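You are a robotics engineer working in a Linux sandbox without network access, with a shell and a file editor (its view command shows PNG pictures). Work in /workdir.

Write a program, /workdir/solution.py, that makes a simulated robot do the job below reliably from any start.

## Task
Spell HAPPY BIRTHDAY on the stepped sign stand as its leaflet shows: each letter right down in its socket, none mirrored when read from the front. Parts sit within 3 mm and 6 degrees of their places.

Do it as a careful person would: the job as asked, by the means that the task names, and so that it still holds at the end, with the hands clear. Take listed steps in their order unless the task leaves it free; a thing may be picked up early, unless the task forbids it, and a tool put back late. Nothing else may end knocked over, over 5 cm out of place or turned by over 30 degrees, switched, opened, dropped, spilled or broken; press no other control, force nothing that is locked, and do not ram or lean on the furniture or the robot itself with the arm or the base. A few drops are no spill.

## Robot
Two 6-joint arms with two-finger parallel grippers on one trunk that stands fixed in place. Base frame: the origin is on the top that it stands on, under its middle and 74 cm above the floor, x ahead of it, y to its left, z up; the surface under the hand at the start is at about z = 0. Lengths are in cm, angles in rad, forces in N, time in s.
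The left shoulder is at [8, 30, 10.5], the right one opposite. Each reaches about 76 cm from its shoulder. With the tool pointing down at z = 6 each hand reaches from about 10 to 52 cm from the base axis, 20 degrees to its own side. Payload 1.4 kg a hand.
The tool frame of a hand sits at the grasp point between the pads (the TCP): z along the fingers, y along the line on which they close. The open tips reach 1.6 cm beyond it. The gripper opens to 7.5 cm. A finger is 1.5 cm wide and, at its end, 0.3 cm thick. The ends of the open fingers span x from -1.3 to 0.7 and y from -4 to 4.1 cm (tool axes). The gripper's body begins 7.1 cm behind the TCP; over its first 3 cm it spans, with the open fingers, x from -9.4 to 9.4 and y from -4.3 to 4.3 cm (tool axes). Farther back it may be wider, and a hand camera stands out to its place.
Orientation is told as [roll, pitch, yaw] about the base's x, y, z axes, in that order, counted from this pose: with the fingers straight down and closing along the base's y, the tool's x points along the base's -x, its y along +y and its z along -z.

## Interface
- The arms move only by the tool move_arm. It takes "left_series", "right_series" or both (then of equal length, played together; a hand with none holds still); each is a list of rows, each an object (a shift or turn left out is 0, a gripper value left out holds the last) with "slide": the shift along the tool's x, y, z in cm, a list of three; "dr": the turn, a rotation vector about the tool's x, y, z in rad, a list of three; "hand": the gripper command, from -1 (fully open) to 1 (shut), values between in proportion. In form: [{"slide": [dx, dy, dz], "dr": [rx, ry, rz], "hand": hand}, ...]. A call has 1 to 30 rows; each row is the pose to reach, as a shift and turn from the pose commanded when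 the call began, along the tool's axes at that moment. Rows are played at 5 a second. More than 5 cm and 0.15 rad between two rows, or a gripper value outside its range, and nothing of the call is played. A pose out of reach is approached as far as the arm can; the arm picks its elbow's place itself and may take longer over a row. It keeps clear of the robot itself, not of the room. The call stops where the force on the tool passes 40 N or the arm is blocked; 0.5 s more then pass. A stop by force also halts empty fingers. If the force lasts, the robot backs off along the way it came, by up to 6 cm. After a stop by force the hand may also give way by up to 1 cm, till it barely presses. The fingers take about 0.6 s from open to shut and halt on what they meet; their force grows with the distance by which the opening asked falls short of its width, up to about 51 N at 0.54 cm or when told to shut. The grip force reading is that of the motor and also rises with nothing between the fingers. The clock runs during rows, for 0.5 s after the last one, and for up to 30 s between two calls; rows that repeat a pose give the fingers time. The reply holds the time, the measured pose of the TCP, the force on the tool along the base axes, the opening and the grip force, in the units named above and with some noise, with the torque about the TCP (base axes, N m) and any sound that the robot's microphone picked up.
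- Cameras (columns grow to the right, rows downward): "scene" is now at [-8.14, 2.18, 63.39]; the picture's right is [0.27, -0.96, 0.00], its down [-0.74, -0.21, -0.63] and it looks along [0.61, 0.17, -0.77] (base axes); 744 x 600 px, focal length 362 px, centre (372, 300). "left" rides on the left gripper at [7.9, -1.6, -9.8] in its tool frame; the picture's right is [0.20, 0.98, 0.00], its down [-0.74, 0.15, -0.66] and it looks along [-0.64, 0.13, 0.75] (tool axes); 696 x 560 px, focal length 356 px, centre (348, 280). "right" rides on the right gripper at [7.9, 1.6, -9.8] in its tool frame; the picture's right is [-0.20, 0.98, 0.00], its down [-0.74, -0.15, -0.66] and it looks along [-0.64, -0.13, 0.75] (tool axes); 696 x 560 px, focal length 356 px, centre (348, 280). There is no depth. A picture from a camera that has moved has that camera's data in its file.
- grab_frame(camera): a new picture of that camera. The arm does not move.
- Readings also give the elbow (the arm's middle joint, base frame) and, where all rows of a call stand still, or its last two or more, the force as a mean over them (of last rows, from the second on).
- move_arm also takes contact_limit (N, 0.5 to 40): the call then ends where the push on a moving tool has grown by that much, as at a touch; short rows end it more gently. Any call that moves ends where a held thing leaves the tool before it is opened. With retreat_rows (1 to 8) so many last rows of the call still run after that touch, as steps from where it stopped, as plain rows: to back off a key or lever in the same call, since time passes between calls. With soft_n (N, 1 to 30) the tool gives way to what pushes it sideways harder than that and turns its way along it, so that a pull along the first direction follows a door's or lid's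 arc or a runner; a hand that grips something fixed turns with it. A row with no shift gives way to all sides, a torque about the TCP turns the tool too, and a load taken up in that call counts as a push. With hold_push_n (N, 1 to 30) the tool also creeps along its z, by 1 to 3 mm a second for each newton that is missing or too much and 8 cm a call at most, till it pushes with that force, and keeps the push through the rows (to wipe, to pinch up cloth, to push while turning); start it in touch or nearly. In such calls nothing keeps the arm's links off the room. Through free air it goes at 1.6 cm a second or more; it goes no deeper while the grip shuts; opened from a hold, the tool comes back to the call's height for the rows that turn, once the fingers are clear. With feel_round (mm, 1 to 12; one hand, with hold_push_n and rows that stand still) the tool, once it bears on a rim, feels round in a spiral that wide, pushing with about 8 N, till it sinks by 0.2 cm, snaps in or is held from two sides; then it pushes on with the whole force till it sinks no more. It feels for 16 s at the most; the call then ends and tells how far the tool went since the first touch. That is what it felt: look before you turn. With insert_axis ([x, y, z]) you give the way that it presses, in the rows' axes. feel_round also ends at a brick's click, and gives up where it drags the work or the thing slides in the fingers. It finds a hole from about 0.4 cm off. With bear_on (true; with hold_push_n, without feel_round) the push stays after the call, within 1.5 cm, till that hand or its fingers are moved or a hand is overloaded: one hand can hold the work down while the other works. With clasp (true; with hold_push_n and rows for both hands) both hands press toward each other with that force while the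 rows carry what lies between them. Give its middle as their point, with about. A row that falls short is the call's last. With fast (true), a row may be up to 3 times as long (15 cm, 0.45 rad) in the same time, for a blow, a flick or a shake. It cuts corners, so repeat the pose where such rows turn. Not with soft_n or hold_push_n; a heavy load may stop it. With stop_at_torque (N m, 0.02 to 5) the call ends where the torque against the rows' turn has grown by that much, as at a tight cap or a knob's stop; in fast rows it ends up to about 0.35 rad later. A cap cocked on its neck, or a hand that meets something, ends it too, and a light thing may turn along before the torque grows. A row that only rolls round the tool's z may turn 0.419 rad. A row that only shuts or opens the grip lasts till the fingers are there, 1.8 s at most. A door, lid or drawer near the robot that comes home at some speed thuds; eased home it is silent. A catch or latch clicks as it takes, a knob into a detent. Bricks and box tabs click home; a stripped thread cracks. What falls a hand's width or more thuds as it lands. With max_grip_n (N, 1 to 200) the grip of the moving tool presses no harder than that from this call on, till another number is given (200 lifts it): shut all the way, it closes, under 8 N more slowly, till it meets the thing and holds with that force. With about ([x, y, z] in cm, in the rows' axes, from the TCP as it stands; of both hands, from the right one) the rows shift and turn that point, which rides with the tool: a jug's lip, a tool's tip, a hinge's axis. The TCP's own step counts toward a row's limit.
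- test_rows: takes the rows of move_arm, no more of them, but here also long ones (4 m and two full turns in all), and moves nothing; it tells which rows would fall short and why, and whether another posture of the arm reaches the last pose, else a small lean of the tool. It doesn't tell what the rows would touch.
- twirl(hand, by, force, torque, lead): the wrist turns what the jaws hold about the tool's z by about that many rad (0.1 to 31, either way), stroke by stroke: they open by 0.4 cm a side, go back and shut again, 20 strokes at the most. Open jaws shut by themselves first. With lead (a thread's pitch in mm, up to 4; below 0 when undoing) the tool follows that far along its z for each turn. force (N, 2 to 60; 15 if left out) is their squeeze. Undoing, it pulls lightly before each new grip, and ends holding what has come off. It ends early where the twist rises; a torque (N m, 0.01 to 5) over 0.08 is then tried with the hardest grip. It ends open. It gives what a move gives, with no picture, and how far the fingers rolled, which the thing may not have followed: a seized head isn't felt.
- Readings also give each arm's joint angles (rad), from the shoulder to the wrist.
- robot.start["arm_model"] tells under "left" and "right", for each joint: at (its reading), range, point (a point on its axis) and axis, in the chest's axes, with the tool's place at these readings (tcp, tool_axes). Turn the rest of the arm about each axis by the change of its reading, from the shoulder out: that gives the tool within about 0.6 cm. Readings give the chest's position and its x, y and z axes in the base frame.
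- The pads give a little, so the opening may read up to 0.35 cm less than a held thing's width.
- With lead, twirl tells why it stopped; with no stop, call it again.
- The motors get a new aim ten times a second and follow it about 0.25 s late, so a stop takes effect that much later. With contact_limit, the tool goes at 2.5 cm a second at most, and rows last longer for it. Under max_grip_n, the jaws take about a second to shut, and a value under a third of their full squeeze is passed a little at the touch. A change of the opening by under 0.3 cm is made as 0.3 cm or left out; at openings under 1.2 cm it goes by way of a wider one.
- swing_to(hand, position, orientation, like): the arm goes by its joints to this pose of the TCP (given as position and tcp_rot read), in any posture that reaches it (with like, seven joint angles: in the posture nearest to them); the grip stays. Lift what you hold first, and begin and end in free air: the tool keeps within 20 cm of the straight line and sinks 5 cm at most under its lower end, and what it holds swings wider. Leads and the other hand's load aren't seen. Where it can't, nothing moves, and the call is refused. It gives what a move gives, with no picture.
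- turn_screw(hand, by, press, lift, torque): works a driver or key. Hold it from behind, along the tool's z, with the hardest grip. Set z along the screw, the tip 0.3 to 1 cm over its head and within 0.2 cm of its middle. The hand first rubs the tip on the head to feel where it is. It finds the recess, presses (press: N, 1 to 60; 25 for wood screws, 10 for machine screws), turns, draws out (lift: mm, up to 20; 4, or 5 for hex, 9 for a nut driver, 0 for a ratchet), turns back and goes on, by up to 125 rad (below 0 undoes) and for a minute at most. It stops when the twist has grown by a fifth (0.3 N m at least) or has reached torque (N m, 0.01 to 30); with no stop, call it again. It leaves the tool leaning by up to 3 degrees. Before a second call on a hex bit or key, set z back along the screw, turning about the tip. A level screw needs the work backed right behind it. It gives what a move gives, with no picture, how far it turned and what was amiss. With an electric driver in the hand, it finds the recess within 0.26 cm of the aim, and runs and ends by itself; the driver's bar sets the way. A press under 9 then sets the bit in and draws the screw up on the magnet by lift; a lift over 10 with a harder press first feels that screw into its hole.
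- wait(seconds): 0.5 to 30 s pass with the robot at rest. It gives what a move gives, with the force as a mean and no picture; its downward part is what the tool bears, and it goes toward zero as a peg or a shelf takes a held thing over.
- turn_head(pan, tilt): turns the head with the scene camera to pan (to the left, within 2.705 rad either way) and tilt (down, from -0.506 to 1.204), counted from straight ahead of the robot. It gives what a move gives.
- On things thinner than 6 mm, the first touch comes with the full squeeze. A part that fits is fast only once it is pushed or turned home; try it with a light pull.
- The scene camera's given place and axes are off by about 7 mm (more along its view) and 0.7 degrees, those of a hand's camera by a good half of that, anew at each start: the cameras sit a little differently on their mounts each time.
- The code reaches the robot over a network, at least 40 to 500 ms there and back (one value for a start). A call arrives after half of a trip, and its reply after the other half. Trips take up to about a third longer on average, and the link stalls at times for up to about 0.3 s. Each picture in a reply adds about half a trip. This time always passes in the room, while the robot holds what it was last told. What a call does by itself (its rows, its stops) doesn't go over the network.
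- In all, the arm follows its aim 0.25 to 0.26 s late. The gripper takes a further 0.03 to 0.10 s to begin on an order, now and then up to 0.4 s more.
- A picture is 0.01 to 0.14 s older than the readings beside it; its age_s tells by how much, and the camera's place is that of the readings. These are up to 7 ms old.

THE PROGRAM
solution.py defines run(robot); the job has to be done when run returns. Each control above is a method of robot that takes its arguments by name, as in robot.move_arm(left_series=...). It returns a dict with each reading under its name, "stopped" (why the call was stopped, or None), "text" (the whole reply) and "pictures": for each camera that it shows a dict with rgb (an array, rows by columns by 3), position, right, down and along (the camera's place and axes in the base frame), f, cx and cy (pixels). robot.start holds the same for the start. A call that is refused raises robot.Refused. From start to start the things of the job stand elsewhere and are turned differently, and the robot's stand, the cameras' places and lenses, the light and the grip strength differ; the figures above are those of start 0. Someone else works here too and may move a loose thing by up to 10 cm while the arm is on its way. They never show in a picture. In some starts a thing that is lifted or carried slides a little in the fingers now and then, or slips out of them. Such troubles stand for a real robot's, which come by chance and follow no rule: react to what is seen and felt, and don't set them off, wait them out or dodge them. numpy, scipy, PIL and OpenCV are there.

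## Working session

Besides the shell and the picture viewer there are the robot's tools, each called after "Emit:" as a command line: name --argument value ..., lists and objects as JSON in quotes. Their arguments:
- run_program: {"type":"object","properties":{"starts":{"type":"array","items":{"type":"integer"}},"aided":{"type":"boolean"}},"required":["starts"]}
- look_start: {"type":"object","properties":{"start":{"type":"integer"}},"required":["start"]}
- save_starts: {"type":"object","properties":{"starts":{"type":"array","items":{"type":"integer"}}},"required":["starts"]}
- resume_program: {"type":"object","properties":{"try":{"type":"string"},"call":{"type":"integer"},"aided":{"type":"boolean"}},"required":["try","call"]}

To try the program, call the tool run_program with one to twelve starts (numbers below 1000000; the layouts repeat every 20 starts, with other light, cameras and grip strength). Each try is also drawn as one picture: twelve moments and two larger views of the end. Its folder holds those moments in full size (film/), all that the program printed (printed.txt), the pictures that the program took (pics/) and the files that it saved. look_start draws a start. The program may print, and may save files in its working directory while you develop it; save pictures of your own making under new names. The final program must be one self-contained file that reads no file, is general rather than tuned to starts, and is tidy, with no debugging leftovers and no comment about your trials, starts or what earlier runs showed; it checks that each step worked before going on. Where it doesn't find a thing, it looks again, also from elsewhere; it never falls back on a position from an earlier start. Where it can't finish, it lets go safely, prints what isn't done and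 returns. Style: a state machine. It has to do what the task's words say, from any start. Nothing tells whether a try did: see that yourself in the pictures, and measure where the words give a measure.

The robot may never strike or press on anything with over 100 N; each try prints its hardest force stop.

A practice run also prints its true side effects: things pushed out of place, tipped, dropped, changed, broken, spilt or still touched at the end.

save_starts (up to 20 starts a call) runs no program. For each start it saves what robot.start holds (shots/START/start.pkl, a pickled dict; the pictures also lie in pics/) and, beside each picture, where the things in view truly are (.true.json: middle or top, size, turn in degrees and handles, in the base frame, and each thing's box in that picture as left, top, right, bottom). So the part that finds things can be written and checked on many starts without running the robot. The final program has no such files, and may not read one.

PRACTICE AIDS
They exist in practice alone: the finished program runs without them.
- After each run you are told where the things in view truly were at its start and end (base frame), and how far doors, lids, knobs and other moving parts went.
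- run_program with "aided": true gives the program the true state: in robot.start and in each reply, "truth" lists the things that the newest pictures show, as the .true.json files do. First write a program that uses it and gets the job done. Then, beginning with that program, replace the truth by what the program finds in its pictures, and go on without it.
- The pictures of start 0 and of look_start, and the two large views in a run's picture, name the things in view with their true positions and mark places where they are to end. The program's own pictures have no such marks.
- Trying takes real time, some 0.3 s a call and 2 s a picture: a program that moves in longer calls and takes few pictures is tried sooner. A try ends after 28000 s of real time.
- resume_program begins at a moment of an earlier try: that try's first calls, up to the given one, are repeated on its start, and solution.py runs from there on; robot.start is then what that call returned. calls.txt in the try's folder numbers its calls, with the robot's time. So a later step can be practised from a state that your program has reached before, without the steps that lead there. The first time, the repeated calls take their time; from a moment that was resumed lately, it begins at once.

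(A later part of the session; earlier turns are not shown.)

```bash
cd /workdir; sed -n 1,620p solution.py
```

```text
"""Spell HAPPY BIRTHDAY on the stepped sign stand.

The robot finds the stand from its head, calibrates both arms on it and looks for the letters.
It then takes them in the leaflet's order, lines each up with its socket by sight, presses it
home and looks whether it is down and the right way round. A letter that no hand can take
straight to its socket is first set down elsewhere. At the end the sign is read from the front.

States of the job (see Job):
    prepare -> locate -> calibrate -> search -> choose
    choose -> [inspect] -> pick -> carry -> insert or set_down -> let_go -> choose
    choose -> review -> finish -> report
    when something goes wrong: turn_head, recover, divert, and at last give_up and abandon

Lengths are in cm and angles in rad. A pose is a 4 x 4 matrix. The frame of the
stand and of a letter has x in the reading direction, y to the rear and z up.
"""
import contextlib
import functools
import itertools
import math
from collections import Counter
from dataclasses import dataclass, field, replace

import cv2
import numpy as np
from scipy.optimize import least_squares
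from scipy.spatial import ConvexHull
from scipy.spatial.distance import cdist
from scipy.spatial.transform import Rotation

# ---------------------------------------------------------------- geometry

X, Y, Z = np.eye(3)
DOWN = np.diag([-1.0, 1.0, -1.0, 1.0])


def shift(offset):
    """Pose that only translates."""
    result = np.eye(4)
    result[:3, 3] = offset
    return result


def turn(vector):
    """Pose that only rotates, by a rotation vector."""
    result = np.eye(4)
    result[:3, :3] = cv2.Rodrigues(np.asarray(vector, float))[0]
    return result


def turn_about(point, vector):
    return shift(point) @ turn(vector) @ shift(-np.asarray(point))


def from_twist(twist):
    return shift(twist[:3]) @ turn(twist[3:])


def inverse(pose):
    result = np.eye(4)
    result[:3, :3] = pose[:3, :3].T
    result[:3, 3] = -pose[:3, 3] @ pose[:3, :3]
    return result


def twist_between(start, end):
    """Shift and rotation vector from one pose to another, in the axes of the first."""
    step = inverse(start) @ end
    return np.concatenate([step[:3, 3], Rotation.from_matrix(step[:3, :3]).as_rotvec()])


def gap(start, end):
    """Distance and angle between two poses."""
    twist = twist_between(start, end)
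    return np.linalg.norm(twist[:3]), np.linalg.norm(twist[3:])


def is_near(first, second, length, angle):
    return all(np.less(gap(first, second), (length, angle)))


def from_axes(axes, origin):
    left, _, right = np.linalg.svd(np.transpose(axes))
    result = shift(origin)
    result[:3, :3] = left @ right
    return result


def level_frame(tool):
    """The frame at the TCP with x along the pads, y across them and z up."""
    return from_axes([np.cross(tool[:3, 1], Z), tool[:3, 1], Z], tool[:3, 3])


def on_table(x, y, yaw):
    return shift([x, y, 0]) @ turn(yaw * Z)


def heading(pose):
    return math.atan2(pose[1, 0], pose[0, 0])


def place(pose, points):
    return points @ pose[:3, :3].T + pose[:3, 3]


def place_balls(pose, balls):
    return np.column_stack([place(pose, balls[:, :3]), balls[:, 3]])


def unit(vectors):
    return vectors / np.maximum(np.linalg.norm(vectors, axis=-1, keepdims=True), 1e-9)


def dot(first, second):
    return (first * second).sum(-1)


# ---------------------------------------------------------------- shapes of the things

FOOT = np.array([1.6, 1.0, 0.98])       # half length, half depth, height
HALF_THICK, STROKE = 0.638, 0.393       # half thickness of a glyph, radius of its strokes
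LOW, HIGH = 1.18, 4.66                  # heights between which the strokes run
SOCKET = np.array([1.64, 1.04, 0.8])    # half length, half depth, depth
PITCH = 4.0
# Each step of the stand: its word, half length, front, rear, height, middle of the sockets.
STEPS = (('HAPPY', 10.6, 0.8, 5.8, 6.8, 3.3), ('BIRTHDAY', 16.6, -5.8, 0.8, 2.2, -2.5))
BEVEL = 0.04                            # how far inside the outer edges of the stand they appear
LEAFLET_SIZE = (21.0, 19.3, 15.3, 26.5)  # half width, depth, how far back its top lies, height
ONE_WAY = 'PBRD'                        # letters that read wrongly from behind


def bowl(right, bulge, top, bottom):
    """A stroke that leaves the stem, bends round in half an ellipse and comes back."""
    angle = np.linspace(0, math.pi, 9)
    arc = zip(right - bulge * (1 - np.sin(angle)), bottom + (top - bottom) * (1 + np.cos(angle)) / 2)
    return [(STEM[0][0], top), *arc, (STEM[0][0], bottom)]


STEM = [(-0.993, LOW), (-0.993, HIGH)]
STROKES = {
    'H': [STEM, [(0.993, LOW), (0.993, HIGH)], [(-0.99, 2.97), (0.99, 2.97)]],
    'A': [[(-1.07, LOW), (0, HIGH), (1.07, LOW)], [(-0.7, 2.16), (0.7, 2.16)]],
    'P': [STEM, bowl(1.04, 0.91, HIGH, 2.77)],
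    'Y': [[(-1.09, HIGH), (0, 2.86), (1.09, HIGH)], [(0, LOW), (0, 2.86)]],
    'B': [STEM, bowl(0.89, 0.82, HIGH, 3.22), bowl(1.05, 1.3, 3.22, LOW)],
    'I': [[(0, LOW), (0, HIGH)], [(-0.59, HIGH), (0.59, HIGH)], [(-0.59, LOW), (0.59, LOW)]],
    'R': [STEM, bowl(0.99, 0.84, HIGH, 2.86), [(-0.04, 2.86), (1.02, LOW)]],
    'T': [[(0, LOW), (0, HIGH)], [(-1.085, HIGH), (1.085, HIGH)]],
    'D': [STEM, bowl(1.09, 1.65, HIGH, LOW)],
}


class Convex:
    """A convex solid, given by its corners."""

    def __init__(self, corners):
        self.corners = np.array(corners, float)
        self.planes = np.unique(ConvexHull(self.corners).equations.round(6), axis=0)

    def distance(self, points):
        return (points @ self.planes[:, :3].T + self.planes[:, 3]).max(-1)

    def span(self, eye, points):
        """Where the rays from the eye (0) through the points (1) enter and leave."""
        rate = (points - eye) @ self.planes[:, :3].T
        cross = -(self.planes[:, :3] @ eye + self.planes[:, 3]) / np.where(rate == 0, 1e-12, rate)
        return np.where(rate < 0, cross, 0).max(1), np.where(rate >= 0, cross, 1e3).min(1)

    def cast(self, eye, points):
        enter, leave = self.span(eye, points)
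        return np.where(enter < leave, enter, np.inf)


def box(low, high):
    return Convex(list(itertools.product(*zip(low, high))))


class Glyph:
    """The coloured part of a letter: round-ended strokes, drawn out along y."""

    CELL, REACH = 0.025, 4.0

    def __init__(self, strokes):
        self.segments = np.array([pair for stroke in strokes for pair in zip(stroke, stroke[1:])], float)
        self.bounds = box([-1.6, -HALF_THICK, FOOT[2]], [1.6, HALF_THICK, HIGH + STROKE])
        self.corner = np.array([0, 3.0]) - self.REACH
        ticks = np.arange(0, 2 * self.REACH, self.CELL)
        self.grid = self.flat_distance(np.stack(np.meshgrid(ticks, ticks), -1) + self.corner)
        self.outlines = self.trace()
        angle = np.arange(12) * math.pi / 6
        ring = STROKE * np.column_stack([np.cos(angle), np.sin(angle)])
        flat = np.maximum((self.segments[:, :, None] + ring).reshape(len(self.segments), -1, 2), [-9, FOOT[2]])
        self.pieces = np.concatenate([np.insert(flat, 1, y, axis=2) for y in (-HALF_THICK, HALF_THICK)], 1)

    def flat_distance(self, points):
        nearest = np.inf
        for start, end in self.segments:
            along = np.clip((points - start) @ (end - start) / ((end - start) @ (end - start)), 0, 1)
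            nearest = np.minimum(nearest, np.linalg.norm(points - start - along[..., None] * (end - start), axis=-1))
        return np.maximum(nearest - STROKE, FOOT[2] - points[..., 1])

    def trace(self):
        """Closed runs of points on the outline of the face, each with its normals."""
        outlines = []
        for contour in cv2.findContours((self.grid < 0).astype(np.uint8), cv2.RETR_LIST, cv2.CHAIN_APPROX_NONE)[0]:
            points = contour[:, 0] * self.CELL + self.corner
            for _ in range(2):
                distance = self.flat_distance(points)
                slopes = [self.flat_distance(points + 1e-4 * axis) - distance for axis in np.eye(2)]
                normals = unit(np.column_stack(slopes))
                points = points - distance[:, None] * normals
            outlines.append((np.insert(points, 1, 0, axis=1), np.insert(normals, 1, 0, axis=1)))
        return outlines

    def look_up(self, points):
        cell = np.clip((points[..., ::2] - self.corner) / self.CELL + 0.5, 0, len(self.grid) - 1).astype(int)
        return self.grid[cell[..., 1], cell[..., 0]]

    def distance(self, points):
        flat, depth = self.look_up(points), abs(points[..., 1]) - HALF_THICK
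        solid = np.where((flat > 0) & (depth > 0), np.hypot(flat, depth), np.maximum(flat, depth))
        return np.maximum(solid, self.bounds.distance(points))

    def cast(self, eye, points):
        enter, leave = self.bounds.span(eye, points)
        marks = enter[:, None] + (leave - enter)[:, None] * np.linspace(0, 1, 24)
        inside = self.look_up(eye + marks[..., None] * (points - eye)[:, None]) < 0
        return np.where(inside & (enter < leave)[:, None], marks, np.inf).min(1)

    def edges(self, eye):
        """Rim of the glyph as seen from the eye: points, tangents and outward directions."""
        found = []
        for points, normals in self.outlines:
            facing = dot(normals, eye - points) > 0
            for y in (-1, 1):
                rim = (facing != (y * eye[1] > HALF_THICK)) & (np.arange(len(points)) % 7 == 0)
                outward = np.where(facing[rim, None], y * Y, normals[rim])
                found.append((points[rim] + y * HALF_THICK * Y, np.cross(normals[rim], Y), outward))
            for index in np.nonzero(facing != np.roll(facing, 1))[0]:
                pair, outward = points[[index - 1, index]], normals[index - 1] + normals[index]
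                bulge = pair[np.argmax(pair @ outward)]
                if normals[index - 1] @ normals[index] < 0.9:
                    bulge = np.array([bulge[0], 0, FOOT[2]]) if bulge[2] < FOOT[2] + 0.1 else None
                if bulge is not None:
                    line = bulge + np.linspace(-0.7, 0.7, 7)[:, None] * HALF_THICK * Y
                    found.append((line, np.tile(Y, (7, 1)), np.tile(outward, (7, 1))))
        points, tangents, outward = map(np.vstack, zip(*found))
        across = unit(np.cross(tangents, eye - points))
        across *= np.sign(dot(across, outward))[:, None]
        free = np.isinf(self.cast(eye, points + 0.04 * across)) & np.isinf(self.cast(eye, points + 0.15 * across))
        return points[free], tangents[free], across[free], np.zeros(free.sum(), bool)


class Wireframe:
    """Straight edges, each between a first face and a second one that lies in more shade."""

    def __init__(self, lines, spacing):
        rows = []
        for start, end, first, second, rim in lines:
            start, end = np.array(start, float), np.array(end, float)
            count = max(2, int(np.linalg.norm(end - start) / spacing[rim]))
            rows += [(start + (end - start) * (i + 1) / (count + 1), unit(end - start), first, second, rim)
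                     for i in range(count)]
        self.points, self.tangents, self.first, self.second, self.crease = map(np.array, zip(*rows))

    def edges(self, eye):
        """Edges seen from the eye: points, tangents, outward directions and which are creases."""
        sight = unit(eye - self.points)
        first, second = dot(self.first, sight), dot(self.second, sight)
        rim = (first * second < 0) & (self.crease != 'hole')
        seen = np.where(self.crease == 'plain', rim, first > 0.1)
        outward = np.where((first > 0)[:, None], self.second, self.first)
        return self.points[seen], self.tangents[seen], outward[seen], ~rim[seen]


def ring_lines(low, high, height, face, crease):
    corners = [(low[0], low[1]), (high[0], low[1]), (high[0], high[1]), (low[0], high[1])]
    sides = [side * (-1 if crease == 'hole' else 1) for side in (-Y, X, Y, -X)]
    return [((*corners[i], height), (*corners[(i + 1) % 4], height), face, sides[i], crease) for i in range(4)]


def box_lines(low, high):
    posts = [((x, y, low[2]), (x, y, high[2]), side * X, end * Y, 'plain')
             for x, side in ((low[0], -1), (high[0], 1)) for y, end in ((low[1], -1), (high[1], 1))]
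    return ring_lines(low, high, high[2], Z, 'top') + ring_lines(low, high, low[2], -Z, 'plain') + posts


@dataclass
class Shape:
    solids: list                                  # for collisions and lines of sight
    rims: dict = field(default_factory=dict)      # edge models by the colour of their surface

    def __post_init__(self):
        corners = np.vstack([getattr(solid, 'bounds', solid).corners for solid in self.solids])
        self.middle = (corners.min(0) + corners.max(0)) / 2
        self.radius = np.linalg.norm(corners - self.middle, axis=1).max()


@dataclass(eq=False)
class Body:
    shape: Shape
    pose: np.ndarray

    @property
    def middle(self):
        return place(self.pose, self.shape.middle)

    def distance(self, points):
        local = place(inverse(self.pose), points)
        return np.min([solid.distance(local) for solid in self.shape.solids], axis=0)

    def cast(self, eye, points):
        back = inverse(self.pose)
        return np.min([solid.cast(place(back, eye), place(back, points)) for solid in self.shape.solids], axis=0)


def make_letters():
    low, high = -FOOT * [1, 1, 0], FOOT
    foot, frame = box(low, high), Wireframe(box_lines(low + 0.18 * Z, high), {'top': 0.18, 'plain': 0.18})
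    glyphs = {kind: Glyph(strokes) for kind, strokes in STROKES.items()}
    return {kind: Shape([glyph, foot], {kind: glyph, 'pale': frame}) for kind, glyph in glyphs.items()}


def make_stand():
    """The shape of the stand, and the kind and seated pose of each letter in the leaflet's order."""
    solids, lines, seats = [], [], []
    for word, half, front, rear, height, row in STEPS:
        solids.append(box([-half, front, 0], [half, rear, height]))
        outline = box_lines([BEVEL - half, front + BEVEL, 0.1], [half - BEVEL, rear - BEVEL, height])
        lines += [line for line in outline if word == 'HAPPY' or min(line[0][1], line[1][1]) < 0]
        for index, kind in enumerate(word):
            middle = np.array([(index - (len(word) - 1) / 2) * PITCH, row])
            lines += ring_lines(middle - SOCKET[:2] - BEVEL / 2, middle + SOCKET[:2] + BEVEL / 2, height, Z, 'hole')
            seats.append((kind, shift([*middle, height - SOCKET[2]])))
    return Shape(solids, {'wood': Wireframe(lines, {'hole': 0.3, 'top': 0.8, 'plain': 1.0})}), seats


def make_leaflet():
    """The folded card behind the stand, from the middle of its lower front edge."""
    half, depth, ridge, height = LEAFLET_SIZE
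    corners = [(x, y, z) for x in (-half, half) for y, z in ((0, 0), (depth, 0), (ridge, height))]
    return Shape([Convex(corners)])


def resting_poses(shape):
    """Poses in which a letter rests on the table: upright, on its front, its back, either side, or its head."""
    glyph, foot = shape.solids
    planes = ConvexHull(np.vstack([glyph.pieces.reshape(-1, 3), foot.corners])).equations
    poses = [np.eye(4)]
    for side in (-Y, Y, -X, X, Z):
        near = planes[planes[:, :3] @ side > 0.85]
        plane = near[np.argmax(near[:, :3] @ [0, 0, 2.0] + near[:, 3])]
        pose = shift(-plane[3] * Z)
        pose[:3, :3] = Rotation.align_vectors([-Z], [plane[:3]])[0].as_matrix()
        poses.append(pose)
    return poses


LETTERS = make_letters()
RESTS = {kind: resting_poses(shape) for kind, shape in LETTERS.items()}
STAND, SEATS = make_stand()
LEAFLET = make_leaflet()


# ---------------------------------------------------------------- vision

# Ranges of hue (degrees) and of saturation for each surface, with the table taken as grey.
COLOURS = {'B': [(312, 346, 0.35, 1)], 'H': [(346, 369, 0.38, 1)], 'I': [(9, 24, 0.42, 1), (9, 29, 0.7, 1)],
           'D': [(9, 24.5, 0.32, 1)], 'P': [(35, 60, 0.52, 1), (29, 60, 0.72, 1)], 'Y': [(80, 135, 0.3, 1)],
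           'T': [(155, 197, 0.3, 1)], 'A': [(203, 240, 0.3, 1)], 'R': [(248, 292, 0.25, 1)],
           'wood': [(23.5, 37, 0.27, 0.72)], 'pale': [(0, 361, -1, 0.22)]}
# The same where the light is so strong that the red is cut off, which makes colours paler and yellower.
GLARING = COLOURS | {'B': [(298, 346, 0.33, 1)], 'H': [(346, 373, 0.35, 1)], 'D': [(14, 30, 0.32, 1)],
                     'I': [(14, 31, 0.45, 1), (14, 41, 0.56, 1)], 'P': [(41, 62, 0.51, 1)],
                     'wood': [(30, 62, 0.14, 0.51)], 'pale': [(0, 361, -1, 0.14)]}
DARK = 0.62     # brightness below which the fingers lie


def table_colour(pictures, part=np.s_[:240:4, ::4]):
    """The middling colour of what is grey in that part of the pictures, but for the colour cast of the whole.

    Glare tells nothing of the tint.
    """
    whole, pixels = (np.vstack([np.asarray(picture['rgb'], np.float32)[cut].reshape(-1, 3) for picture in pictures])
                     for cut in (np.s_[::4, ::4], part))
    cast = np.median(unit(whole[whole.max(1) < 225] + 1), axis=0)
    most, even = pixels.max(1), pixels / cast
    plain = (np.ptp(even, axis=1) < 0.2 * even.max(1)) & (most > 70)
    if not (plain & (most < 225)).any():
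        return np.full(3, max(np.median(pixels), 70))
    tint = np.median(pixels[plain & (most < 225)], axis=0)
    return tint / tint.max() * np.median(most[plain])


def within(ranges, hue, saturation):
    return np.any([((hue >= first) & (hue < last) | (hue < last - 360)) & (saturation > least) & (saturation <= most)
                   for first, last, least, most in ranges], axis=0)


class View:
    """A picture with the pose of its camera and the bodies of the robot that hide things in it."""

    def __init__(self, picture, grey, pose, screens=()):
        self.pose, self.screens = pose, list(screens)
        self.focal, self.centre = picture['f'], np.array([picture['cx'], picture['cy']]) - 0.5
        rgb, grey = cv2.GaussianBlur(np.asarray(picture['rgb'], np.float32), (0, 0), 0.7), np.float32(grey)
        self.image, self.glare, self.size = rgb / grey, rgb[..., 0] > 248, np.array(rgb.shape[1::-1])
        colours = np.where(self.glare[..., None], rgb / grey.mean(), self.image)
        self.hue, self.saturation, self.value = cv2.split(cv2.cvtColor(colours, cv2.COLOR_RGB2HSV))
        self.masks = {}

    @property
    def eye(self):
        return self.pose[:3, 3]

    def mask(self, colour):
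        if colour not in self.masks:
            inside = within(COLOURS[colour], self.hue, self.saturation)
            inside[self.glare] = within(GLARING[colour], self.hue[self.glare], self.saturation[self.glare])
            inside &= self.value > (0.55 if colour == 'pale' else 0.15)
            self.masks[colour] = inside.astype(np.uint8)
        return self.masks[colour]

    def depth(self, points):
        return (points - self.eye) @ self.pose[:3, 2]

    def project(self, points):
        local = (points - self.eye) @ self.pose[:3, :3]
        return self.centre + self.focal * local[..., :2] / np.maximum(local[..., 2:], 0.5)

    def rays(self, pixels):
        flat = (np.asarray(pixels) - self.centre) / self.focal
        return np.insert(flat, 2, 1, axis=-1) @ self.pose[:3, :3].T

    def at_height(self, pixels, height):
        rays = self.rays(pixels)
        return self.eye + rays * (height - self.eye[2]) / np.minimum(rays[..., 2:], -0.02)

    def shows(self, points, others=(), border=4):
        """Which of the points lie in the picture with nothing in front of them."""
        pixels = self.project(points)
        seen = (self.depth(points) > 3) & (pixels > border).all(1) & (pixels < self.size - 1 - border).all(1)
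        sight = unit(points - self.eye)
        reach = np.linalg.norm(points - self.eye, axis=1)
        for body in (*self.screens, *others):
            near = seen & (np.linalg.norm(np.cross(sight, body.middle - self.eye), axis=1) < body.shape.radius)
            if near.any():
                seen[near] = body.cast(self.eye, points[near]) > 1 - 0.12 / reach[near]
        return seen

    def find_edges(self, body, others, reach, colours):
        """Search across each expected edge of the body for the edge in the picture.

        Returns model points, the pixels found, the normals there and how many were sought.
        """
        found, sought = [], 0
        for colour in colours or body.shape.rims:
            points, tangents, outward, crease = body.shape.rims[colour].edges(place(inverse(body.pose), self.eye))
            marks = place(body.pose, points)
            seen = self.shows(marks, [body, *others])
            for other in others:
                near = seen & (np.linalg.norm(marks - other.middle, axis=1) < other.shape.radius + 0.3)
                if near.any():
                    seen[near] = other.distance(marks[near]) > (0.3 if body.shape is STAND else 0.12)
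            if not seen.any():
                continue
            points, tangents, outward, crease = points[seen], tangents[seen], outward[seen], crease[seen, None]
            pixels, ahead, aside = (self.project(place(body.pose, points + 0.01 * step))
                                    for step in (0, tangents, outward))
            normals = unit((ahead - pixels)[:, ::-1] * [1, -1])
            normals *= np.sign(dot(aside - pixels, normals))[:, None]
            offsets = np.arange(-reach - 3, reach + 4)
            line = (pixels[:, None] + offsets[:, None] * normals[:, None]).astype(np.float32)
            profile = cv2.remap(self.image, line, None, cv2.INTER_LINEAR, borderMode=cv2.BORDER_REPLICATE)
            own = cv2.remap(self.mask(colour), line, None, cv2.INTER_NEAREST)
            change = profile[:, 4:-2] - profile[:, 2:-4]
            strength, darker = np.sqrt((change ** 2).mean(2)), change.mean(2) < 0
            inner, outer = np.maximum(own[:, :-6], own[:, 1:-5]), own[:, 6:]
            if colour in LETTERS:
                likely = inner * (1 - np.minimum(outer, own[:, 5:-1]))
            else:
                likely = inner * np.where(crease, outer * darker, np.where(outer, 0.5 * darker, 1))
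            peak = np.zeros(strength.shape, bool)
            peak[:, 1:-1] = (strength[:, 1:-1] >= strength[:, :-2]) & (strength[:, 1:-1] > strength[:, 2:])
            nearness = np.exp(-(offsets[3:-3] / reach) ** 2)
            score = np.minimum(strength, 0.2) * (strength > 0.03) * likely * peak * nearness
            good = score.max(1) > 0.01
            best = score.argmax(1)[good]
            before, at, after = (strength[good, best + i] for i in (-1, 0, 1))
            offset = best - reach + 0.5 * (before - after) / np.minimum(before - 2 * at + after, -1e-6)
            found.append((points[good], pixels[good] + offset[:, None] * normals[good], normals[good]))
            sought += len(points)
        empty = (np.zeros((0, 3)), np.zeros((0, 2)), np.zeros((0, 2)))
        return (*map(np.vstack, zip(empty, *found)), sought)

    def edge_errors(self, pose, pivot, points, pixels, normals):
        """Pixel errors of edge points, and their rates for a twist of the pose about the pivot."""
        to_camera = inverse(self.pose) @ pose
        local = place(to_camera, points)
        errors = dot(self.project(place(pose, points)) - pixels, normals)
        rate = np.column_stack([normals, -dot(normals, local[:, :2]) / local[:, 2]]) * self.focal / local[:, 2:]
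        rate = rate @ (to_camera @ pivot)[:3, :3]
        return errors, np.hstack([rate, np.cross(place(inverse(pivot), points), rate)])


@dataclass
class Fit:
    pose: np.ndarray
    hits: int               # edge points that lie where the pose has them
    sought: int
    information: np.ndarray  # of the twist about the pivot

    @property
    def share(self):
        return self.hits / max(self.sought, 1)


def fit_pose(shape, guess, views, spread, reaches, others=(), colours=None, pivot=np.eye(4), prior=None):
    """Move a shape until its edges lie on those in the views.

    The spread tells how far the pose may be from the prior (the guess, if none is given),
    as a twist of the pivot, a frame fixed to the shape.
    The reaches are the search widths in pixels, round by round.
    """
    pose, prior = guess, (guess if prior is None else prior) @ pivot
    stiffness = np.diag(np.asarray(spread, float) ** -2)
    for reach in reaches:
        edges = [view.find_edges(Body(shape, pose), others, reach, colours) for view in views]
        scale = 0.7 if reach <= 3 else reach / 2.5
        for _ in range(3):
            errors, rates = map(np.concatenate, zip(*(view.edge_errors(pose, pivot, *found[:3])
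                                                      for view, found in zip(views, edges))))
            weights = 0.3 / (scale + errors ** 2 / scale) ** 2
            information = rates.T @ (rates * weights[:, None])
            pull = rates.T @ (weights * errors) - stiffness @ twist_between(pose @ pivot, prior)
            pose = pose @ pivot @ from_twist(-np.linalg.solve(information + stiffness, pull)) @ inverse(pivot)
    pose = from_axes(pose[:3, :3].T, pose[:3, 3])
    return Fit(pose, int((abs(errors) < 0.9).sum()), sum(found[3] for found in edges), information)


# ---------------------------------------------------------------- shape and kinematics of the arms

SIDES = {'left': 1.0, 'right': -1.0}
HIP = np.array([6.0, 30.0, 10.5])       # point on the first axis of the left arm
SHOULDER, UPPER_ARM, WRIST = 2.0, 26.4, 7.4
FOREARM, BEND = math.hypot(24.5, 6.0), math.atan2(6.0, 24.5)
HUB_TO_TCP = np.array([4.4, 0.0, 16.63])
LOWEST = np.array([-2.583, -1.536, BEND, -1.536, 0.035, -2.059])
HIGHEST = np.array([3.019, 2.059, 3.054, 1.536, 3.107, 2.059])
SAG = np.array([2.2e-4, 1.5e-4, 7e-4])  # give of shoulder, elbow and wrist per cm of the hand's lever
# Outline of a finger's inner face (tool x, z), and its thickness by z.
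FINGER_FRONT = np.array([(0.5, 1.6), (0.7, 0.8), (0.9, -2.0), (1.1, -7.0)])
FINGER_BACK = np.array([(-1.1, 1.6), (-1.6, 0.8), (-3.0, -1.3), (-5.0, -3.2), (-7.0, -4.3), (-9.6, -5.2), (-9.6, -7.0)])
FINGER_THICKNESS = ([-6.0, 1.6], [2.6, 0.3])
FULL_OPENING = 7.5
# Balls (x, y, z, radius) of which the robot keeps its hands clear: the head's pole and the bases of the arms.
POLE_BALLS = np.array([(4.3 - 0.39 * z, 0, z, 2.3) for z in np.arange(0, 46, 2.5)]
                      + [(1.5, 0, -6, 8), (-10, 0, 60, 12)])
BASE_BALLS = np.array([(x, side * (HIP[1] + y), z, radius) for side in (-1, 1) for x, y, z, radius in
                       [(4.3, 0, z, 6.6) for z in (0, 4, 8.3)]
                       + [(x, y, 2.6, 3.3) for x in (2, 6.7) for y in (-7.8, -4, 4, 7.8)]])


def chain(side, joints):
    """Tool poses, and the places of shoulder, elbow, wrist and hub, for any number of postures."""
    sign, q = SIDES[side], np.moveaxis(np.asarray(joints, float)[..., None], -2, 0)
    out = np.cos(q[0]) * X - sign * np.sin(q[0]) * Y
    aside = np.cos(q[0]) * Y + sign * np.sin(q[0]) * X
    forearm, hand = q[1] + q[2] - BEND, q[1] + q[2] + q[3]
    shoulder = HIP * [1, sign, 1] + SHOULDER * out
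    elbow = shoulder + UPPER_ARM * (out * np.sin(q[1]) + Z * np.cos(q[1]))
    wrist = elbow + FOREARM * (out * np.sin(forearm) + Z * np.cos(forearm))
    ahead, under = out * np.sin(hand) + Z * np.cos(hand), out * np.cos(hand) - Z * np.sin(hand)
    hub = wrist + WRIST * ahead
    along = ahead * np.sin(q[4]) - sign * aside * np.cos(q[4])
    across = aside * np.sin(q[4]) + sign * ahead * np.cos(q[4])
    front = under * np.cos(q[5]) - sign * across * np.sin(q[5])
    closing = across * np.cos(q[5]) + sign * under * np.sin(q[5])
    tool = np.zeros(hub.shape[:-1] + (4, 4))
    tool[..., :3, :] = np.stack([front, closing, along, hub + HUB_TO_TCP[0] * front + HUB_TO_TCP[2] * along], -1)
    tool[..., 3, 3] = 1
    return tool, np.stack([shoulder, elbow, wrist, hub, hub - 6.5 * under], -2)


def solve_joints(side, tool):
    """Joint angles that put the tool at a pose, or None if it is too far away."""
    sign, front, along = SIDES[side], tool[:3, 0], tool[:3, 2]
    hub = tool[:3, 3] - tool[:3, :3] @ HUB_TO_TCP - HIP * [1, sign, 1]
    bearing = math.atan2(hub[1], hub[0])
    out, aside = np.array([[math.cos(bearing), math.sin(bearing), 0], [-math.sin(bearing), math.cos(bearing), 0]])
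    hand = math.atan2(-along[2], along @ out) + math.pi / 2
    far, up = hub @ out - SHOULDER - WRIST * math.sin(hand), hub[2] - WRIST * math.cos(hand)
    cosine = (far * far + up * up - UPPER_ARM ** 2 - FOREARM ** 2) / (2 * UPPER_ARM * FOREARM)
    if abs(cosine) >= 1:
        return None
    elbow = math.acos(cosine)
    shoulder = math.atan2(far, up) - math.atan2(FOREARM * math.sin(elbow), UPPER_ARM + FOREARM * cosine)
    swing = math.acos(np.clip(-sign * along @ aside, -1, 1))
    under = out * math.cos(hand) - Z * math.sin(hand)
    across = aside * math.sin(swing) + sign * (out * math.sin(hand) + Z * math.cos(hand)) * math.cos(swing)
    return np.array([-sign * bearing, shoulder, elbow + BEND, hand - shoulder - elbow - BEND, swing,
                     -sign * math.atan2(front @ across, front @ under)])


def leeway(joints):
    """How far the nearest joint is from the end of its range."""
    return min((joints - LOWEST).min(), (HIGHEST - joints).min())


def outreach(joints):
    """How far the hub lies ahead of the first axis. On that axis, the tool's pose does not settle the joints."""
    shoulder, elbow, wrist = np.cumsum(np.moveaxis(joints, -1, 0)[1:4], axis=0)
    return SHOULDER + UPPER_ARM * np.sin(shoulder) + FOREARM * np.sin(elbow - BEND) + WRIST * np.sin(wrist)


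def sag(joints):
    """How much further the weight of the hand bends the joints than their motors tell."""
    q = np.moveaxis(joints, -1, 0)
    hand = (WRIST + 4) * np.sin(q[1] + q[2] + q[3])
    forearm = hand + FOREARM * np.sin(q[1] + q[2] - BEND)
```

Emit:
run_program --starts '[3000,3001,3002,3003,3004,3005,3006,3007]'

```text
start 3000: the program ran to its end; ended at 966 s after 549 calls; force stops 0; side effects: none; picture: runs/051_start3000/film.png
truly, at the start (base frame, cm): birthday sign stand middle [36.2, 15.6, 3.4], turned -86.0 degrees; capital h sign letter middle [25.8, 3.9, 2.5], turned -49.0 degrees; capital p sign letter middle [43.0, -8.8, 2.5], turned -146.0 degrees; capital p sign letter middle [41.5, 43.3, 2.5], turned -62.0 degrees; capital y sign letter middle [24.9, 13.1, 2.5], turned 49.0 degrees; capital b sign letter middle [21.2, -3.9, 2.5], turned -109.0 degrees; capital i sign letter middle [37.1, 37.5, 2.5], turned 133.0 degrees; capital r sign letter middle [20.3, 19.8, 2.5], turned -48.0 degrees; capital t sign letter middle [19.2, 10.5, 2.5], turned -107.0 degrees; capital h sign letter middle [33.7, -7.6, 2.5], turned -57.0 degrees; capital d sign letter middle [24.6, 30.0, 2.5], turned -78.0 degrees; capital a sign letter middle [25.1, -13.0, 2.5], turned -163.0 degrees; capital y sign letter middle [32.2, 45.2, 2.5], turned -52.0 degrees; screen panel middle [42.0, -27.0, 2.0], turned -90.0 degrees; eraser bar middle [33.0, -27.0, 2.8], turned 0.0 degrees; parts rest middle [35.0, -27.0, 1.0], turned -90.0 degrees
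truly, at the end (base frame, cm): birthday sign stand middle [36.2, 15.6, 3.4], turned -86.0 degrees; capital h sign letter middle [38.9, 23.8, 8.5], turned -86.0 degrees; capital a sign letter middle [39.2, 19.8, 8.5], turned -85.0 degrees; capital p sign letter middle [39.8, 11.8, 8.5], turned -86.0 degrees; capital p sign letter middle [39.5, 15.8, 8.5], turned -85.0 degrees; capital y sign letter middle [40.1, 7.8, 8.5], turned 94.0 degrees; capital b sign letter middle [32.6, 29.3, 3.9], turned -85.0 degrees; capital i sign letter middle [33.0, 25.3, 3.9], turned -85.0 degrees; capital r sign letter middle [33.3, 21.3, 3.9], turned -86.0 degrees; capital t sign letter middle [33.6, 17.4, 3.9], turned -85.0 degrees; capital h sign letter middle [33.9, 13.4, 3.9], turned -85.0 degrees; capital d sign letter middle [34.2, 9.4, 3.9], turned -85.0 degrees; capital a sign letter middle [34.5, 5.4, 3.9], turned -86.0 degrees; capital y sign letter middle [34.8, 1.4, 3.9], turned 95.0 degrees
HAPPY BIRTHDAY stands on the sign.

start 3001: the program ran to its end; ended at 1134 s after 595 calls; force stops 0; side effects: none; picture: runs/051_start3001/film.png
truly, at the start (base frame, cm): birthday sign stand middle [39.1, 15.8, 3.4], turned -92.0 degrees; capital h sign letter middle [13.4, 12.4, 2.5], turned -125.0 degrees; capital p sign letter middle [39.2, -5.2, 2.5], turned -147.0 degrees; capital p sign letter middle [45.6, 40.2, 2.5], turned -63.0 degrees; capital y sign letter middle [21.9, 19.8, 2.5], turned -129.0 degrees; capital b sign letter middle [31.4, -5.9, 2.5], turned -100.0 degrees; capital i sign letter middle [34.7, 38.1, 2.5], turned 118.0 degrees; capital r sign letter middle [27.7, 17.9, 2.5], turned -91.0 degrees; capital t sign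 letter middle [19.1, 12.2, 2.5], turned -150.0 degrees; capital h sign letter middle [35.3, -17.1, 2.5], turned -83.0 degrees; capital d sign letter middle [14.8, 27.1, 2.5], turned 77.0 degrees; capital a sign letter middle [27.1, -13.9, 2.5], turned 134.0 degrees; capital y sign letter middle [46.5, 47.1, 2.5], turned 31.0 degrees; screen panel middle [42.0, -27.0, 2.0], turned -90.0 degrees; eraser bar middle [33.0, -27.0, 2.8], turned 0.0 degrees; parts rest middle [35.0, -27.0, 1.0], turned -90.0 degrees
truly, at the end (base frame, cm): birthday sign stand middle [39.1, 15.8, 3.4], turned -92.0 degrees; capital h sign letter middle [42.7, 23.7, 8.5], turned -92.0 degrees; capital a sign letter middle [42.5, 19.7, 8.5], turned -92.0 degrees; capital p sign letter middle [42.2, 11.7, 8.5], turned -92.0 degrees; capital p sign letter middle [42.4, 15.7, 8.5], turned -92.0 degrees; capital y sign letter middle [36.1, 2.0, 3.9], turned -92.0 degrees; capital b sign letter middle [37.1, 29.9, 3.9], turned -92.0 degrees; capital i sign letter middle [37.0, 25.9, 3.9], turned 88.0 degrees; capital r sign letter middle [36.8, 21.9, 3.9], turned -92.0 degrees; capital t sign letter middle [36.7, 17.9, 3.9], turned -92.0 degrees; capital h sign letter middle [36.5, 13.9, 3.9], turned -92.0 degrees; capital d sign letter middle [36.4, 10.0, 3.9], turned -91.0 degrees; capital a sign letter middle [36.2, 6.0, 3.9], turned -92.0 degrees; capital y sign letter middle [42.1, 7.7, 8.5], turned -92.0 degrees
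HAPPY BIRTHDAY stands on the sign.

start 3002: the program ran to its end; ended at 1027 s after 593 calls; force stops 0; side effects: none; picture: runs/051_start3002/film.png
truly, at the start (base frame, cm): birthday sign stand middle [42.7, 17.5, 3.4], turned -98.0 degrees; capital h sign letter middle [28.8, -4.8, 2.5], turned -80.0 degrees; capital a sign letter middle [20.1, 41.2, 2.5], turned 63.0 degrees; capital p sign letter middle [46.3, -5.4, 2.5], turned -170.0 degrees; capital p sign letter middle [47.1, 39.1, 2.5], turned -142.0 degrees; capital y sign letter middle [26.0, 19.2, 2.5], turned 32.0 degrees; capital b sign letter middle [38.8, -3.9, 2.5], turned -85.0 degrees; capital i sign letter middle [29.4, 29.2, 2.5], turned 139.0 degrees; capital r sign letter middle [29.7, 14.5, 2.5], turned -7.0 degrees; capital t sign letter middle [29.3, 3.9, 2.5], turned -102.0 degrees; capital h sign letter middle [52.6, -16.5, 2.5], turned -63.0 degrees; capital d sign letter middle [39.6, 44.1, 2.5], turned 79.0 degrees; capital a sign letter middle [39.9, -10.0, 2.5], turned 143.0 degrees; capital y sign letter middle [38.8, 50.3, 2.5], turned 30.0 degrees; eraser bar middle [38.0, -27.0, 2.8], turned 0.0 degrees; parts rest middle [40.0, -27.0, 1.0], turned -90.0 degrees
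truly, at the end (base frame, cm): birthday sign stand middle [42.7, 17.5, 3.4], turned -98.0 degrees; capital h sign letter middle [47.2, 24.9, 8.5], turned 82.0 degrees; capital a sign letter middle [46.6, 21.0, 8.5], turned -98.0 degrees; capital p sign letter middle [45.4, 13.0, 8.5], turned -98.0 degrees; capital p sign letter middle [46.0, 17.0, 8.5], turned -98.0 degrees; capital y sign letter middle [44.9, 9.1, 8.5], turned -98.0 degrees; capital b sign letter middle [42.3, 31.7, 3.9], turned -98.0 degrees; capital i sign letter middle [41.7, 27.7, 3.9], turned -98.0 degrees; capital r sign letter middle [41.1, 23.8, 3.9], turned -98.0 degrees; capital t sign letter middle [40.6, 19.8, 3.9], turned 82.0 degrees; capital h sign letter middle [40.0, 15.9, 3.9], turned 82.0 degrees; capital d sign letter middle [39.4, 11.9, 3.9], turned -98.0 degrees; capital a sign letter middle [38.8, 7.9, 3.9], turned -97.0 degrees; capital y sign letter middle [38.2, 4.0, 3.9], turned -98.0 degrees
HAPPY BIRTHDAY stands on the sign.

start 3003: the program ran to its end; ended at 1073 s after 597 calls; force stops 0; side effects: none; picture: runs/051_start3003/film.png
truly, at the start (base frame, cm): birthday sign stand middle [38.9, 6.9, 3.4], turned -87.0 degrees; capital h sign letter middle [21.4, -14.6, 2.5], turned -94.0 degrees; capital a sign letter middle [17.1, 22.4, 2.5], turned 81.0 degrees; capital p sign letter middle [37.3, -20.6, 2.5], turned 174.0 degrees; capital p sign letter middle [41.8, 29.1, 2.5], turned -50.0 degrees; capital y sign letter middle [25.8, 20.0, 2.5], turned -14.0 degrees; capital b sign letter middle [36.8, -15.3, 2.5], turned -94.0 degrees; capital i sign letter middle [35.2, 30.8, 2.5], turned -179.0 degrees; capital r sign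 letter middle [27.0, 11.2, 2.5], turned -45.0 degrees; capital t sign letter middle [26.1, -1.8, 2.5], turned -149.0 degrees; capital h sign letter middle [43.9, -24.4, 2.5], turned -45.0 degrees; capital d sign letter middle [19.5, 15.7, 2.5], turned 129.0 degrees; capital a sign letter middle [31.3, -16.9, 2.5], turned -81.0 degrees; capital y sign letter middle [35.1, 39.1, 2.5], turned 89.0 degrees; screen panel middle [42.0, -37.0, 2.0], turned -90.0 degrees; eraser bar middle [33.0, -37.0, 2.8], turned 0.0 degrees
truly, at the end (base frame, cm): birthday sign stand middle [38.9, 6.9, 3.4], turned -87.0 degrees; capital h sign letter middle [41.8, 15.1, 8.5], turned -87.0 degrees; capital a sign letter middle [42.0, 11.1, 8.5], turned 93.0 degrees; capital p sign letter middle [42.4, 3.1, 8.5], turned -88.0 degrees; capital p sign letter middle [42.2, 7.1, 8.5], turned -87.0 degrees; capital y sign letter middle [42.5, -0.9, 8.5], turned -88.0 degrees; capital b sign letter middle [35.8, 20.8, 3.9], turned -87.0 degrees; capital i sign letter middle [35.9, 16.8, 3.9], turned 93.0 degrees; capital r sign letter middle [36.1, 12.8, 3.9], turned -87.0 degrees; capital t sign letter middle [36.3, 8.8, 3.9], turned 93.0 degrees; capital h sign letter middle [36.5, 4.8, 3.9], turned 92.0 degrees; capital d sign letter middle [36.7, 0.8, 3.9], turned -88.0 degrees; capital a sign letter middle [36.8, -3.2, 3.9], turned -88.0 degrees; capital y sign letter middle [37.0, -7.2, 3.9], turned -87.0 degrees
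HAPPY BIRTHDAY stands on the sign.

start 3004: the program ran to its end; ended at 1012 s after 613 calls; force stops 0; side effects: none; picture: runs/051_start3004/film.png
truly, at the start (base frame, cm): birthday sign stand middle [35.7, 12.4, 3.4], turned -86.0 degrees; capital h sign letter middle [14.3, -0.2, 2.5], turned -85.0 degrees; capital a sign letter middle [17.0, 33.1, 2.5], turned 101.0 degrees; capital p sign letter middle [40.4, -7.9, 2.5], turned 171.0 degrees; capital p sign letter middle [44.0, 37.3, 2.5], turned -79.0 degrees; capital y sign letter middle [12.8, 11.2, 2.5], turned 47.0 degrees; capital b sign letter middle [32.9, -12.9, 2.5], turned -116.0 degrees; capital i sign letter middle [29.2, 32.7, 2.5], turned 109.0 degrees; capital r sign letter middle [25.5, 21.6, 2.5], turned -4.0 degrees; capital t sign letter middle [24.8, 2.5, 2.5], turned -137.0 degrees; capital h sign letter middle [18.7, -7.3, 2.5], turned -45.0 degrees; capital d sign letter middle [16.4, 23.8, 2.5], turned 78.0 degrees; capital a sign letter middle [11.6, -13.6, 2.5], turned -158.0 degrees; capital y sign letter middle [33.0, 41.1, 2.5], turned -79.0 degrees; screen panel middle [37.0, -32.0, 2.0], turned -90.0 degrees; parts rest middle [30.0, -32.0, 1.0], turned -90.0 degrees
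truly, at the end (base frame, cm): birthday sign stand middle [35.7, 12.4, 3.4], turned -86.0 degrees; capital h sign letter middle [33.3, 10.3, 3.9], turned -86.0 degrees; capital a sign letter middle [33.8, 2.3, 3.9], turned 94.0 degrees; capital p sign letter middle [39.0, 12.6, 8.5], turned -86.0 degrees; capital p sign letter middle [39.2, 8.6, 8.5], turned -86.0 degrees; capital y sign letter middle [34.0, -1.7, 3.9], turned 94.0 degrees; capital b sign letter middle [32.3, 26.3, 3.9], turned -87.0 degrees; capital i sign letter middle [32.5, 22.2, 3.9], turned 94.0 degrees; capital r sign letter middle [32.8, 18.2, 3.9], turned -86.0 degrees; capital t sign letter middle [33.0, 14.3, 3.9], turned -86.0 degrees; capital h sign letter middle [38.5, 20.6, 8.5], turned -86.0 degrees; capital d sign letter middle [33.6, 6.3, 3.9], turned -86.0 degrees; capital a sign letter middle [38.7, 16.7, 8.5], turned -86.0 degrees; capital y sign letter middle [39.5, 4.6, 8.5], turned 94.0 degrees; drawing board case middle [25.7, -54.0, 1.0], turned -90.0 degrees
HAPPY BIRTHDAY stands on the sign.

start 3005: the program ran to its end; ended at 1101 s after 557 calls; force stops 0; side effects: none; picture: runs/051_start3005/film.png
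truly, at the start (base frame, cm): birthday sign stand middle [35.3, 16.1, 3.4], turned -88.0 degrees; capital h sign letter middle [25.1, 6.5, 2.5], turned -81.0 degrees; capital p sign letter middle [42.9, -4.2, 2.5], turned -152.0 degrees; capital p sign letter middle [43.5, 37.3, 2.5], turned -69.0 degrees; capital y sign letter middle [24.3, 28.4, 2.5], turned 116.0 degrees; capital b sign letter middle [36.0, -4.0, 2.5], turned -4.0 degrees; capital i sign letter middle [32.9, 36.5, 2.5], turned 121.0 degrees; capital r sign letter middle [23.9, 16.9, 2.5], turned -48.0 degrees; capital t sign letter middle [19.3, 8.0, 2.5], turned -95.0 degrees; capital h sign letter middle [23.0, -2.8, 2.5], turned 179.0 degrees; capital d sign letter middle [23.1, 35.2, 2.5], turned 134.0 degrees; capital a sign letter middle [24.2, -11.5, 2.5], turned 145.0 degrees; capital y sign letter middle [36.6, 47.3, 2.5], turned -48.0 degrees; screen panel middle [42.0, -27.0, 2.0], turned -90.0 degrees; eraser bar middle [33.0, -27.0, 2.8], turned 0.0 degrees; parts rest middle [35.0, -27.0, 1.0], turned -90.0 degrees
truly, at the end (base frame, cm): birthday sign stand middle [35.3, 16.1, 3.4], turned -88.0 degrees; capital h sign letter middle [32.9, 14.0, 3.9], turned -88.0 degrees; capital a sign letter middle [33.1, 6.1, 3.9], turned 92.0 degrees; capital p sign letter middle [38.7, 12.3, 8.5], turned -88.0 degrees; capital p sign letter middle [38.6, 16.2, 8.5], turned -88.0 degrees; capital y sign letter middle [33.3, 2.1, 3.9], turned 92.0 degrees; capital b sign letter middle [32.3, 30.0, 3.9], turned -88.0 degrees; capital i sign letter middle [32.5, 26.0, 3.9], turned 92.0 degrees; capital r sign letter middle [32.6, 22.0, 3.9], turned -87.0 degrees; capital t sign letter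 middle [32.7, 18.0, 3.9], turned -88.0 degrees; capital h sign letter middle [38.3, 24.3, 8.5], turned 93.0 degrees; capital d sign letter middle [33.0, 10.1, 3.9], turned -87.0 degrees; capital a sign letter middle [38.5, 20.2, 8.5], turned 92.0 degrees; capital y sign letter middle [38.9, 8.2, 8.5], turned 92.0 degrees; drawing board case middle [30.7, -49.0, 1.0], turned -90.0 degrees
HAPPY BIRTHDAY stands on the sign.

start 3006: the program ran to its end; ended at 1148 s after 573 calls; force stops 0; side effects: none; picture: runs/051_start3006/film.png
truly, at the start (base frame, cm): birthday sign stand middle [45.3, 10.4, 3.4], turned -86.0 degrees; capital h sign letter middle [24.5, 2.1, 2.5], turned -112.0 degrees; capital a sign letter middle [31.5, 43.1, 2.5], turned 5.0 degrees; capital p sign letter middle [35.0, -3.0, 2.5], turned -3.0 degrees; capital p sign letter middle [43.6, 36.3, 2.5], turned -38.0 degrees; capital y sign letter middle [34.3, 25.8, 2.5], turned -17.0 degrees; capital b sign letter middle [38.8, -10.3, 2.5], turned -142.0 degrees; capital i sign letter middle [39.0, 33.5, 2.5], turned 98.0 degrees; capital r sign letter middle [33.4, 4.2, 2.5], turned -45.0 degrees; capital t sign letter middle [22.7, 12.1, 2.5], turned -91.0 degrees; capital h sign letter middle [53.0, -20.6, 2.5], turned -111.0 degrees; capital d sign letter middle [26.4, 30.6, 2.5], turned 50.0 degrees; capital a sign letter middle [41.6, -18.6, 2.5], turned -136.0 degrees; capital y sign letter middle [37.4, 41.4, 2.5], turned -61.0 degrees; eraser bar middle [38.0, -32.0, 2.8], turned 0.0 degrees; parts rest middle [40.0, -32.0, 1.0], turned -90.0 degrees
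truly, at the end (base frame, cm): birthday sign stand middle [45.3, 10.4, 3.4], turned -86.0 degrees; capital h sign letter middle [48.1, 18.6, 8.5], turned -87.0 degrees; capital a sign letter middle [48.3, 14.6, 8.5], turned -86.0 degrees; capital p sign letter middle [48.8, 6.6, 8.5], turned -86.0 degrees; capital p sign letter middle [48.6, 10.6, 8.5], turned -86.0 degrees; capital y sign letter middle [49.1, 2.6, 8.5], turned -86.0 degrees; capital b sign letter middle [41.9, 24.2, 3.9], turned -86.0 degrees; capital i sign letter middle [42.1, 20.2, 3.9], turned -86.0 degrees; capital r sign letter middle [42.4, 16.3, 3.9], turned -86.0 degrees; capital t sign letter middle [42.7, 12.3, 3.9], turned -86.0 degrees; capital h sign letter middle [42.9, 8.3, 3.9], turned -87.0 degrees; capital d sign letter middle [43.2, 4.2, 3.9], turned -86.0 degrees; capital a sign letter middle [43.4, 0.3, 3.9], turned -87.0 degrees; capital y sign letter middle [43.7, -3.7, 3.9], turned -86.0 degrees
HAPPY BIRTHDAY stands on the sign.

start 3007: the program ran to its end; ended at 1038 s after 643 calls; force stops 0; side effects: none; picture: runs/051_start3007/film.png
truly, at the start (base frame, cm): birthday sign stand middle [44.2, 15.1, 3.4], turned -89.0 degrees; capital h sign letter middle [23.5, 2.4, 2.5], turned -107.0 degrees; capital a sign letter middle [21.6, 40.9, 2.5], turned 87.0 degrees; capital p sign letter middle [51.4, -5.8, 2.5], turned -124.0 degrees; capital p sign letter middle [46.8, 38.2, 2.5], turned -70.0 degrees; capital y sign letter middle [22.8, 17.1, 2.5], turned 11.0 degrees; capital b sign letter middle [39.1, -6.6, 2.5], turned -105.0 degrees; capital i sign letter middle [35.6, 36.4, 2.5], turned 90.0 degrees; capital r sign letter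 middle [34.5, 17.7, 2.5], turned 125.0 degrees; capital t sign letter middle [23.2, 12.2, 2.5], turned -135.0 degrees; capital h sign letter middle [34.3, -1.3, 2.5], turned -113.0 degrees; capital d sign letter middle [40.0, 44.0, 2.5], turned 19.0 degrees; capital a sign letter middle [41.5, -17.4, 2.5], turned 179.0 degrees; capital y sign letter middle [51.5, 51.3, 2.5], turned 64.0 degrees; eraser bar middle [38.0, -27.0, 2.8], turned 0.0 degrees; parts rest middle [40.0, -27.0, 1.0], turned -90.0 degrees
truly, at the end (base frame, cm): birthday sign stand middle [44.2, 15.1, 3.4], turned -89.0 degrees; capital h sign letter middle [41.8, 13.1, 3.9], turned -88.0 degrees; capital a sign letter middle [47.4, 19.2, 8.5], turned -88.0 degrees; capital p sign letter middle [47.6, 11.2, 8.5], turned -89.0 degrees; capital p sign letter middle [47.5, 15.2, 8.5], turned -89.0 degrees; capital y sign letter middle [47.7, 7.2, 8.5], turned -89.0 degrees; capital b sign letter middle [41.4, 29.0, 3.9], turned -89.0 degrees; capital i sign letter middle [41.5, 25.1, 3.9], turned 91.0 degrees; capital r sign letter middle [41.6, 21.0, 3.9], turned -88.0 degrees; capital t sign letter middle [41.7, 17.1, 3.9], turned 92.0 degrees; capital h sign letter middle [47.3, 23.2, 8.5], turned -89.0 degrees; capital d sign letter middle [41.9, 9.1, 3.9], turned -89.0 degrees; capital a sign letter middle [42.0, 5.1, 3.9], turned -89.0 degrees; capital y sign letter middle [42.1, 1.0, 3.9], turned -88.0 degrees
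HAPPY BIRTHDAY stands on the sign.
```

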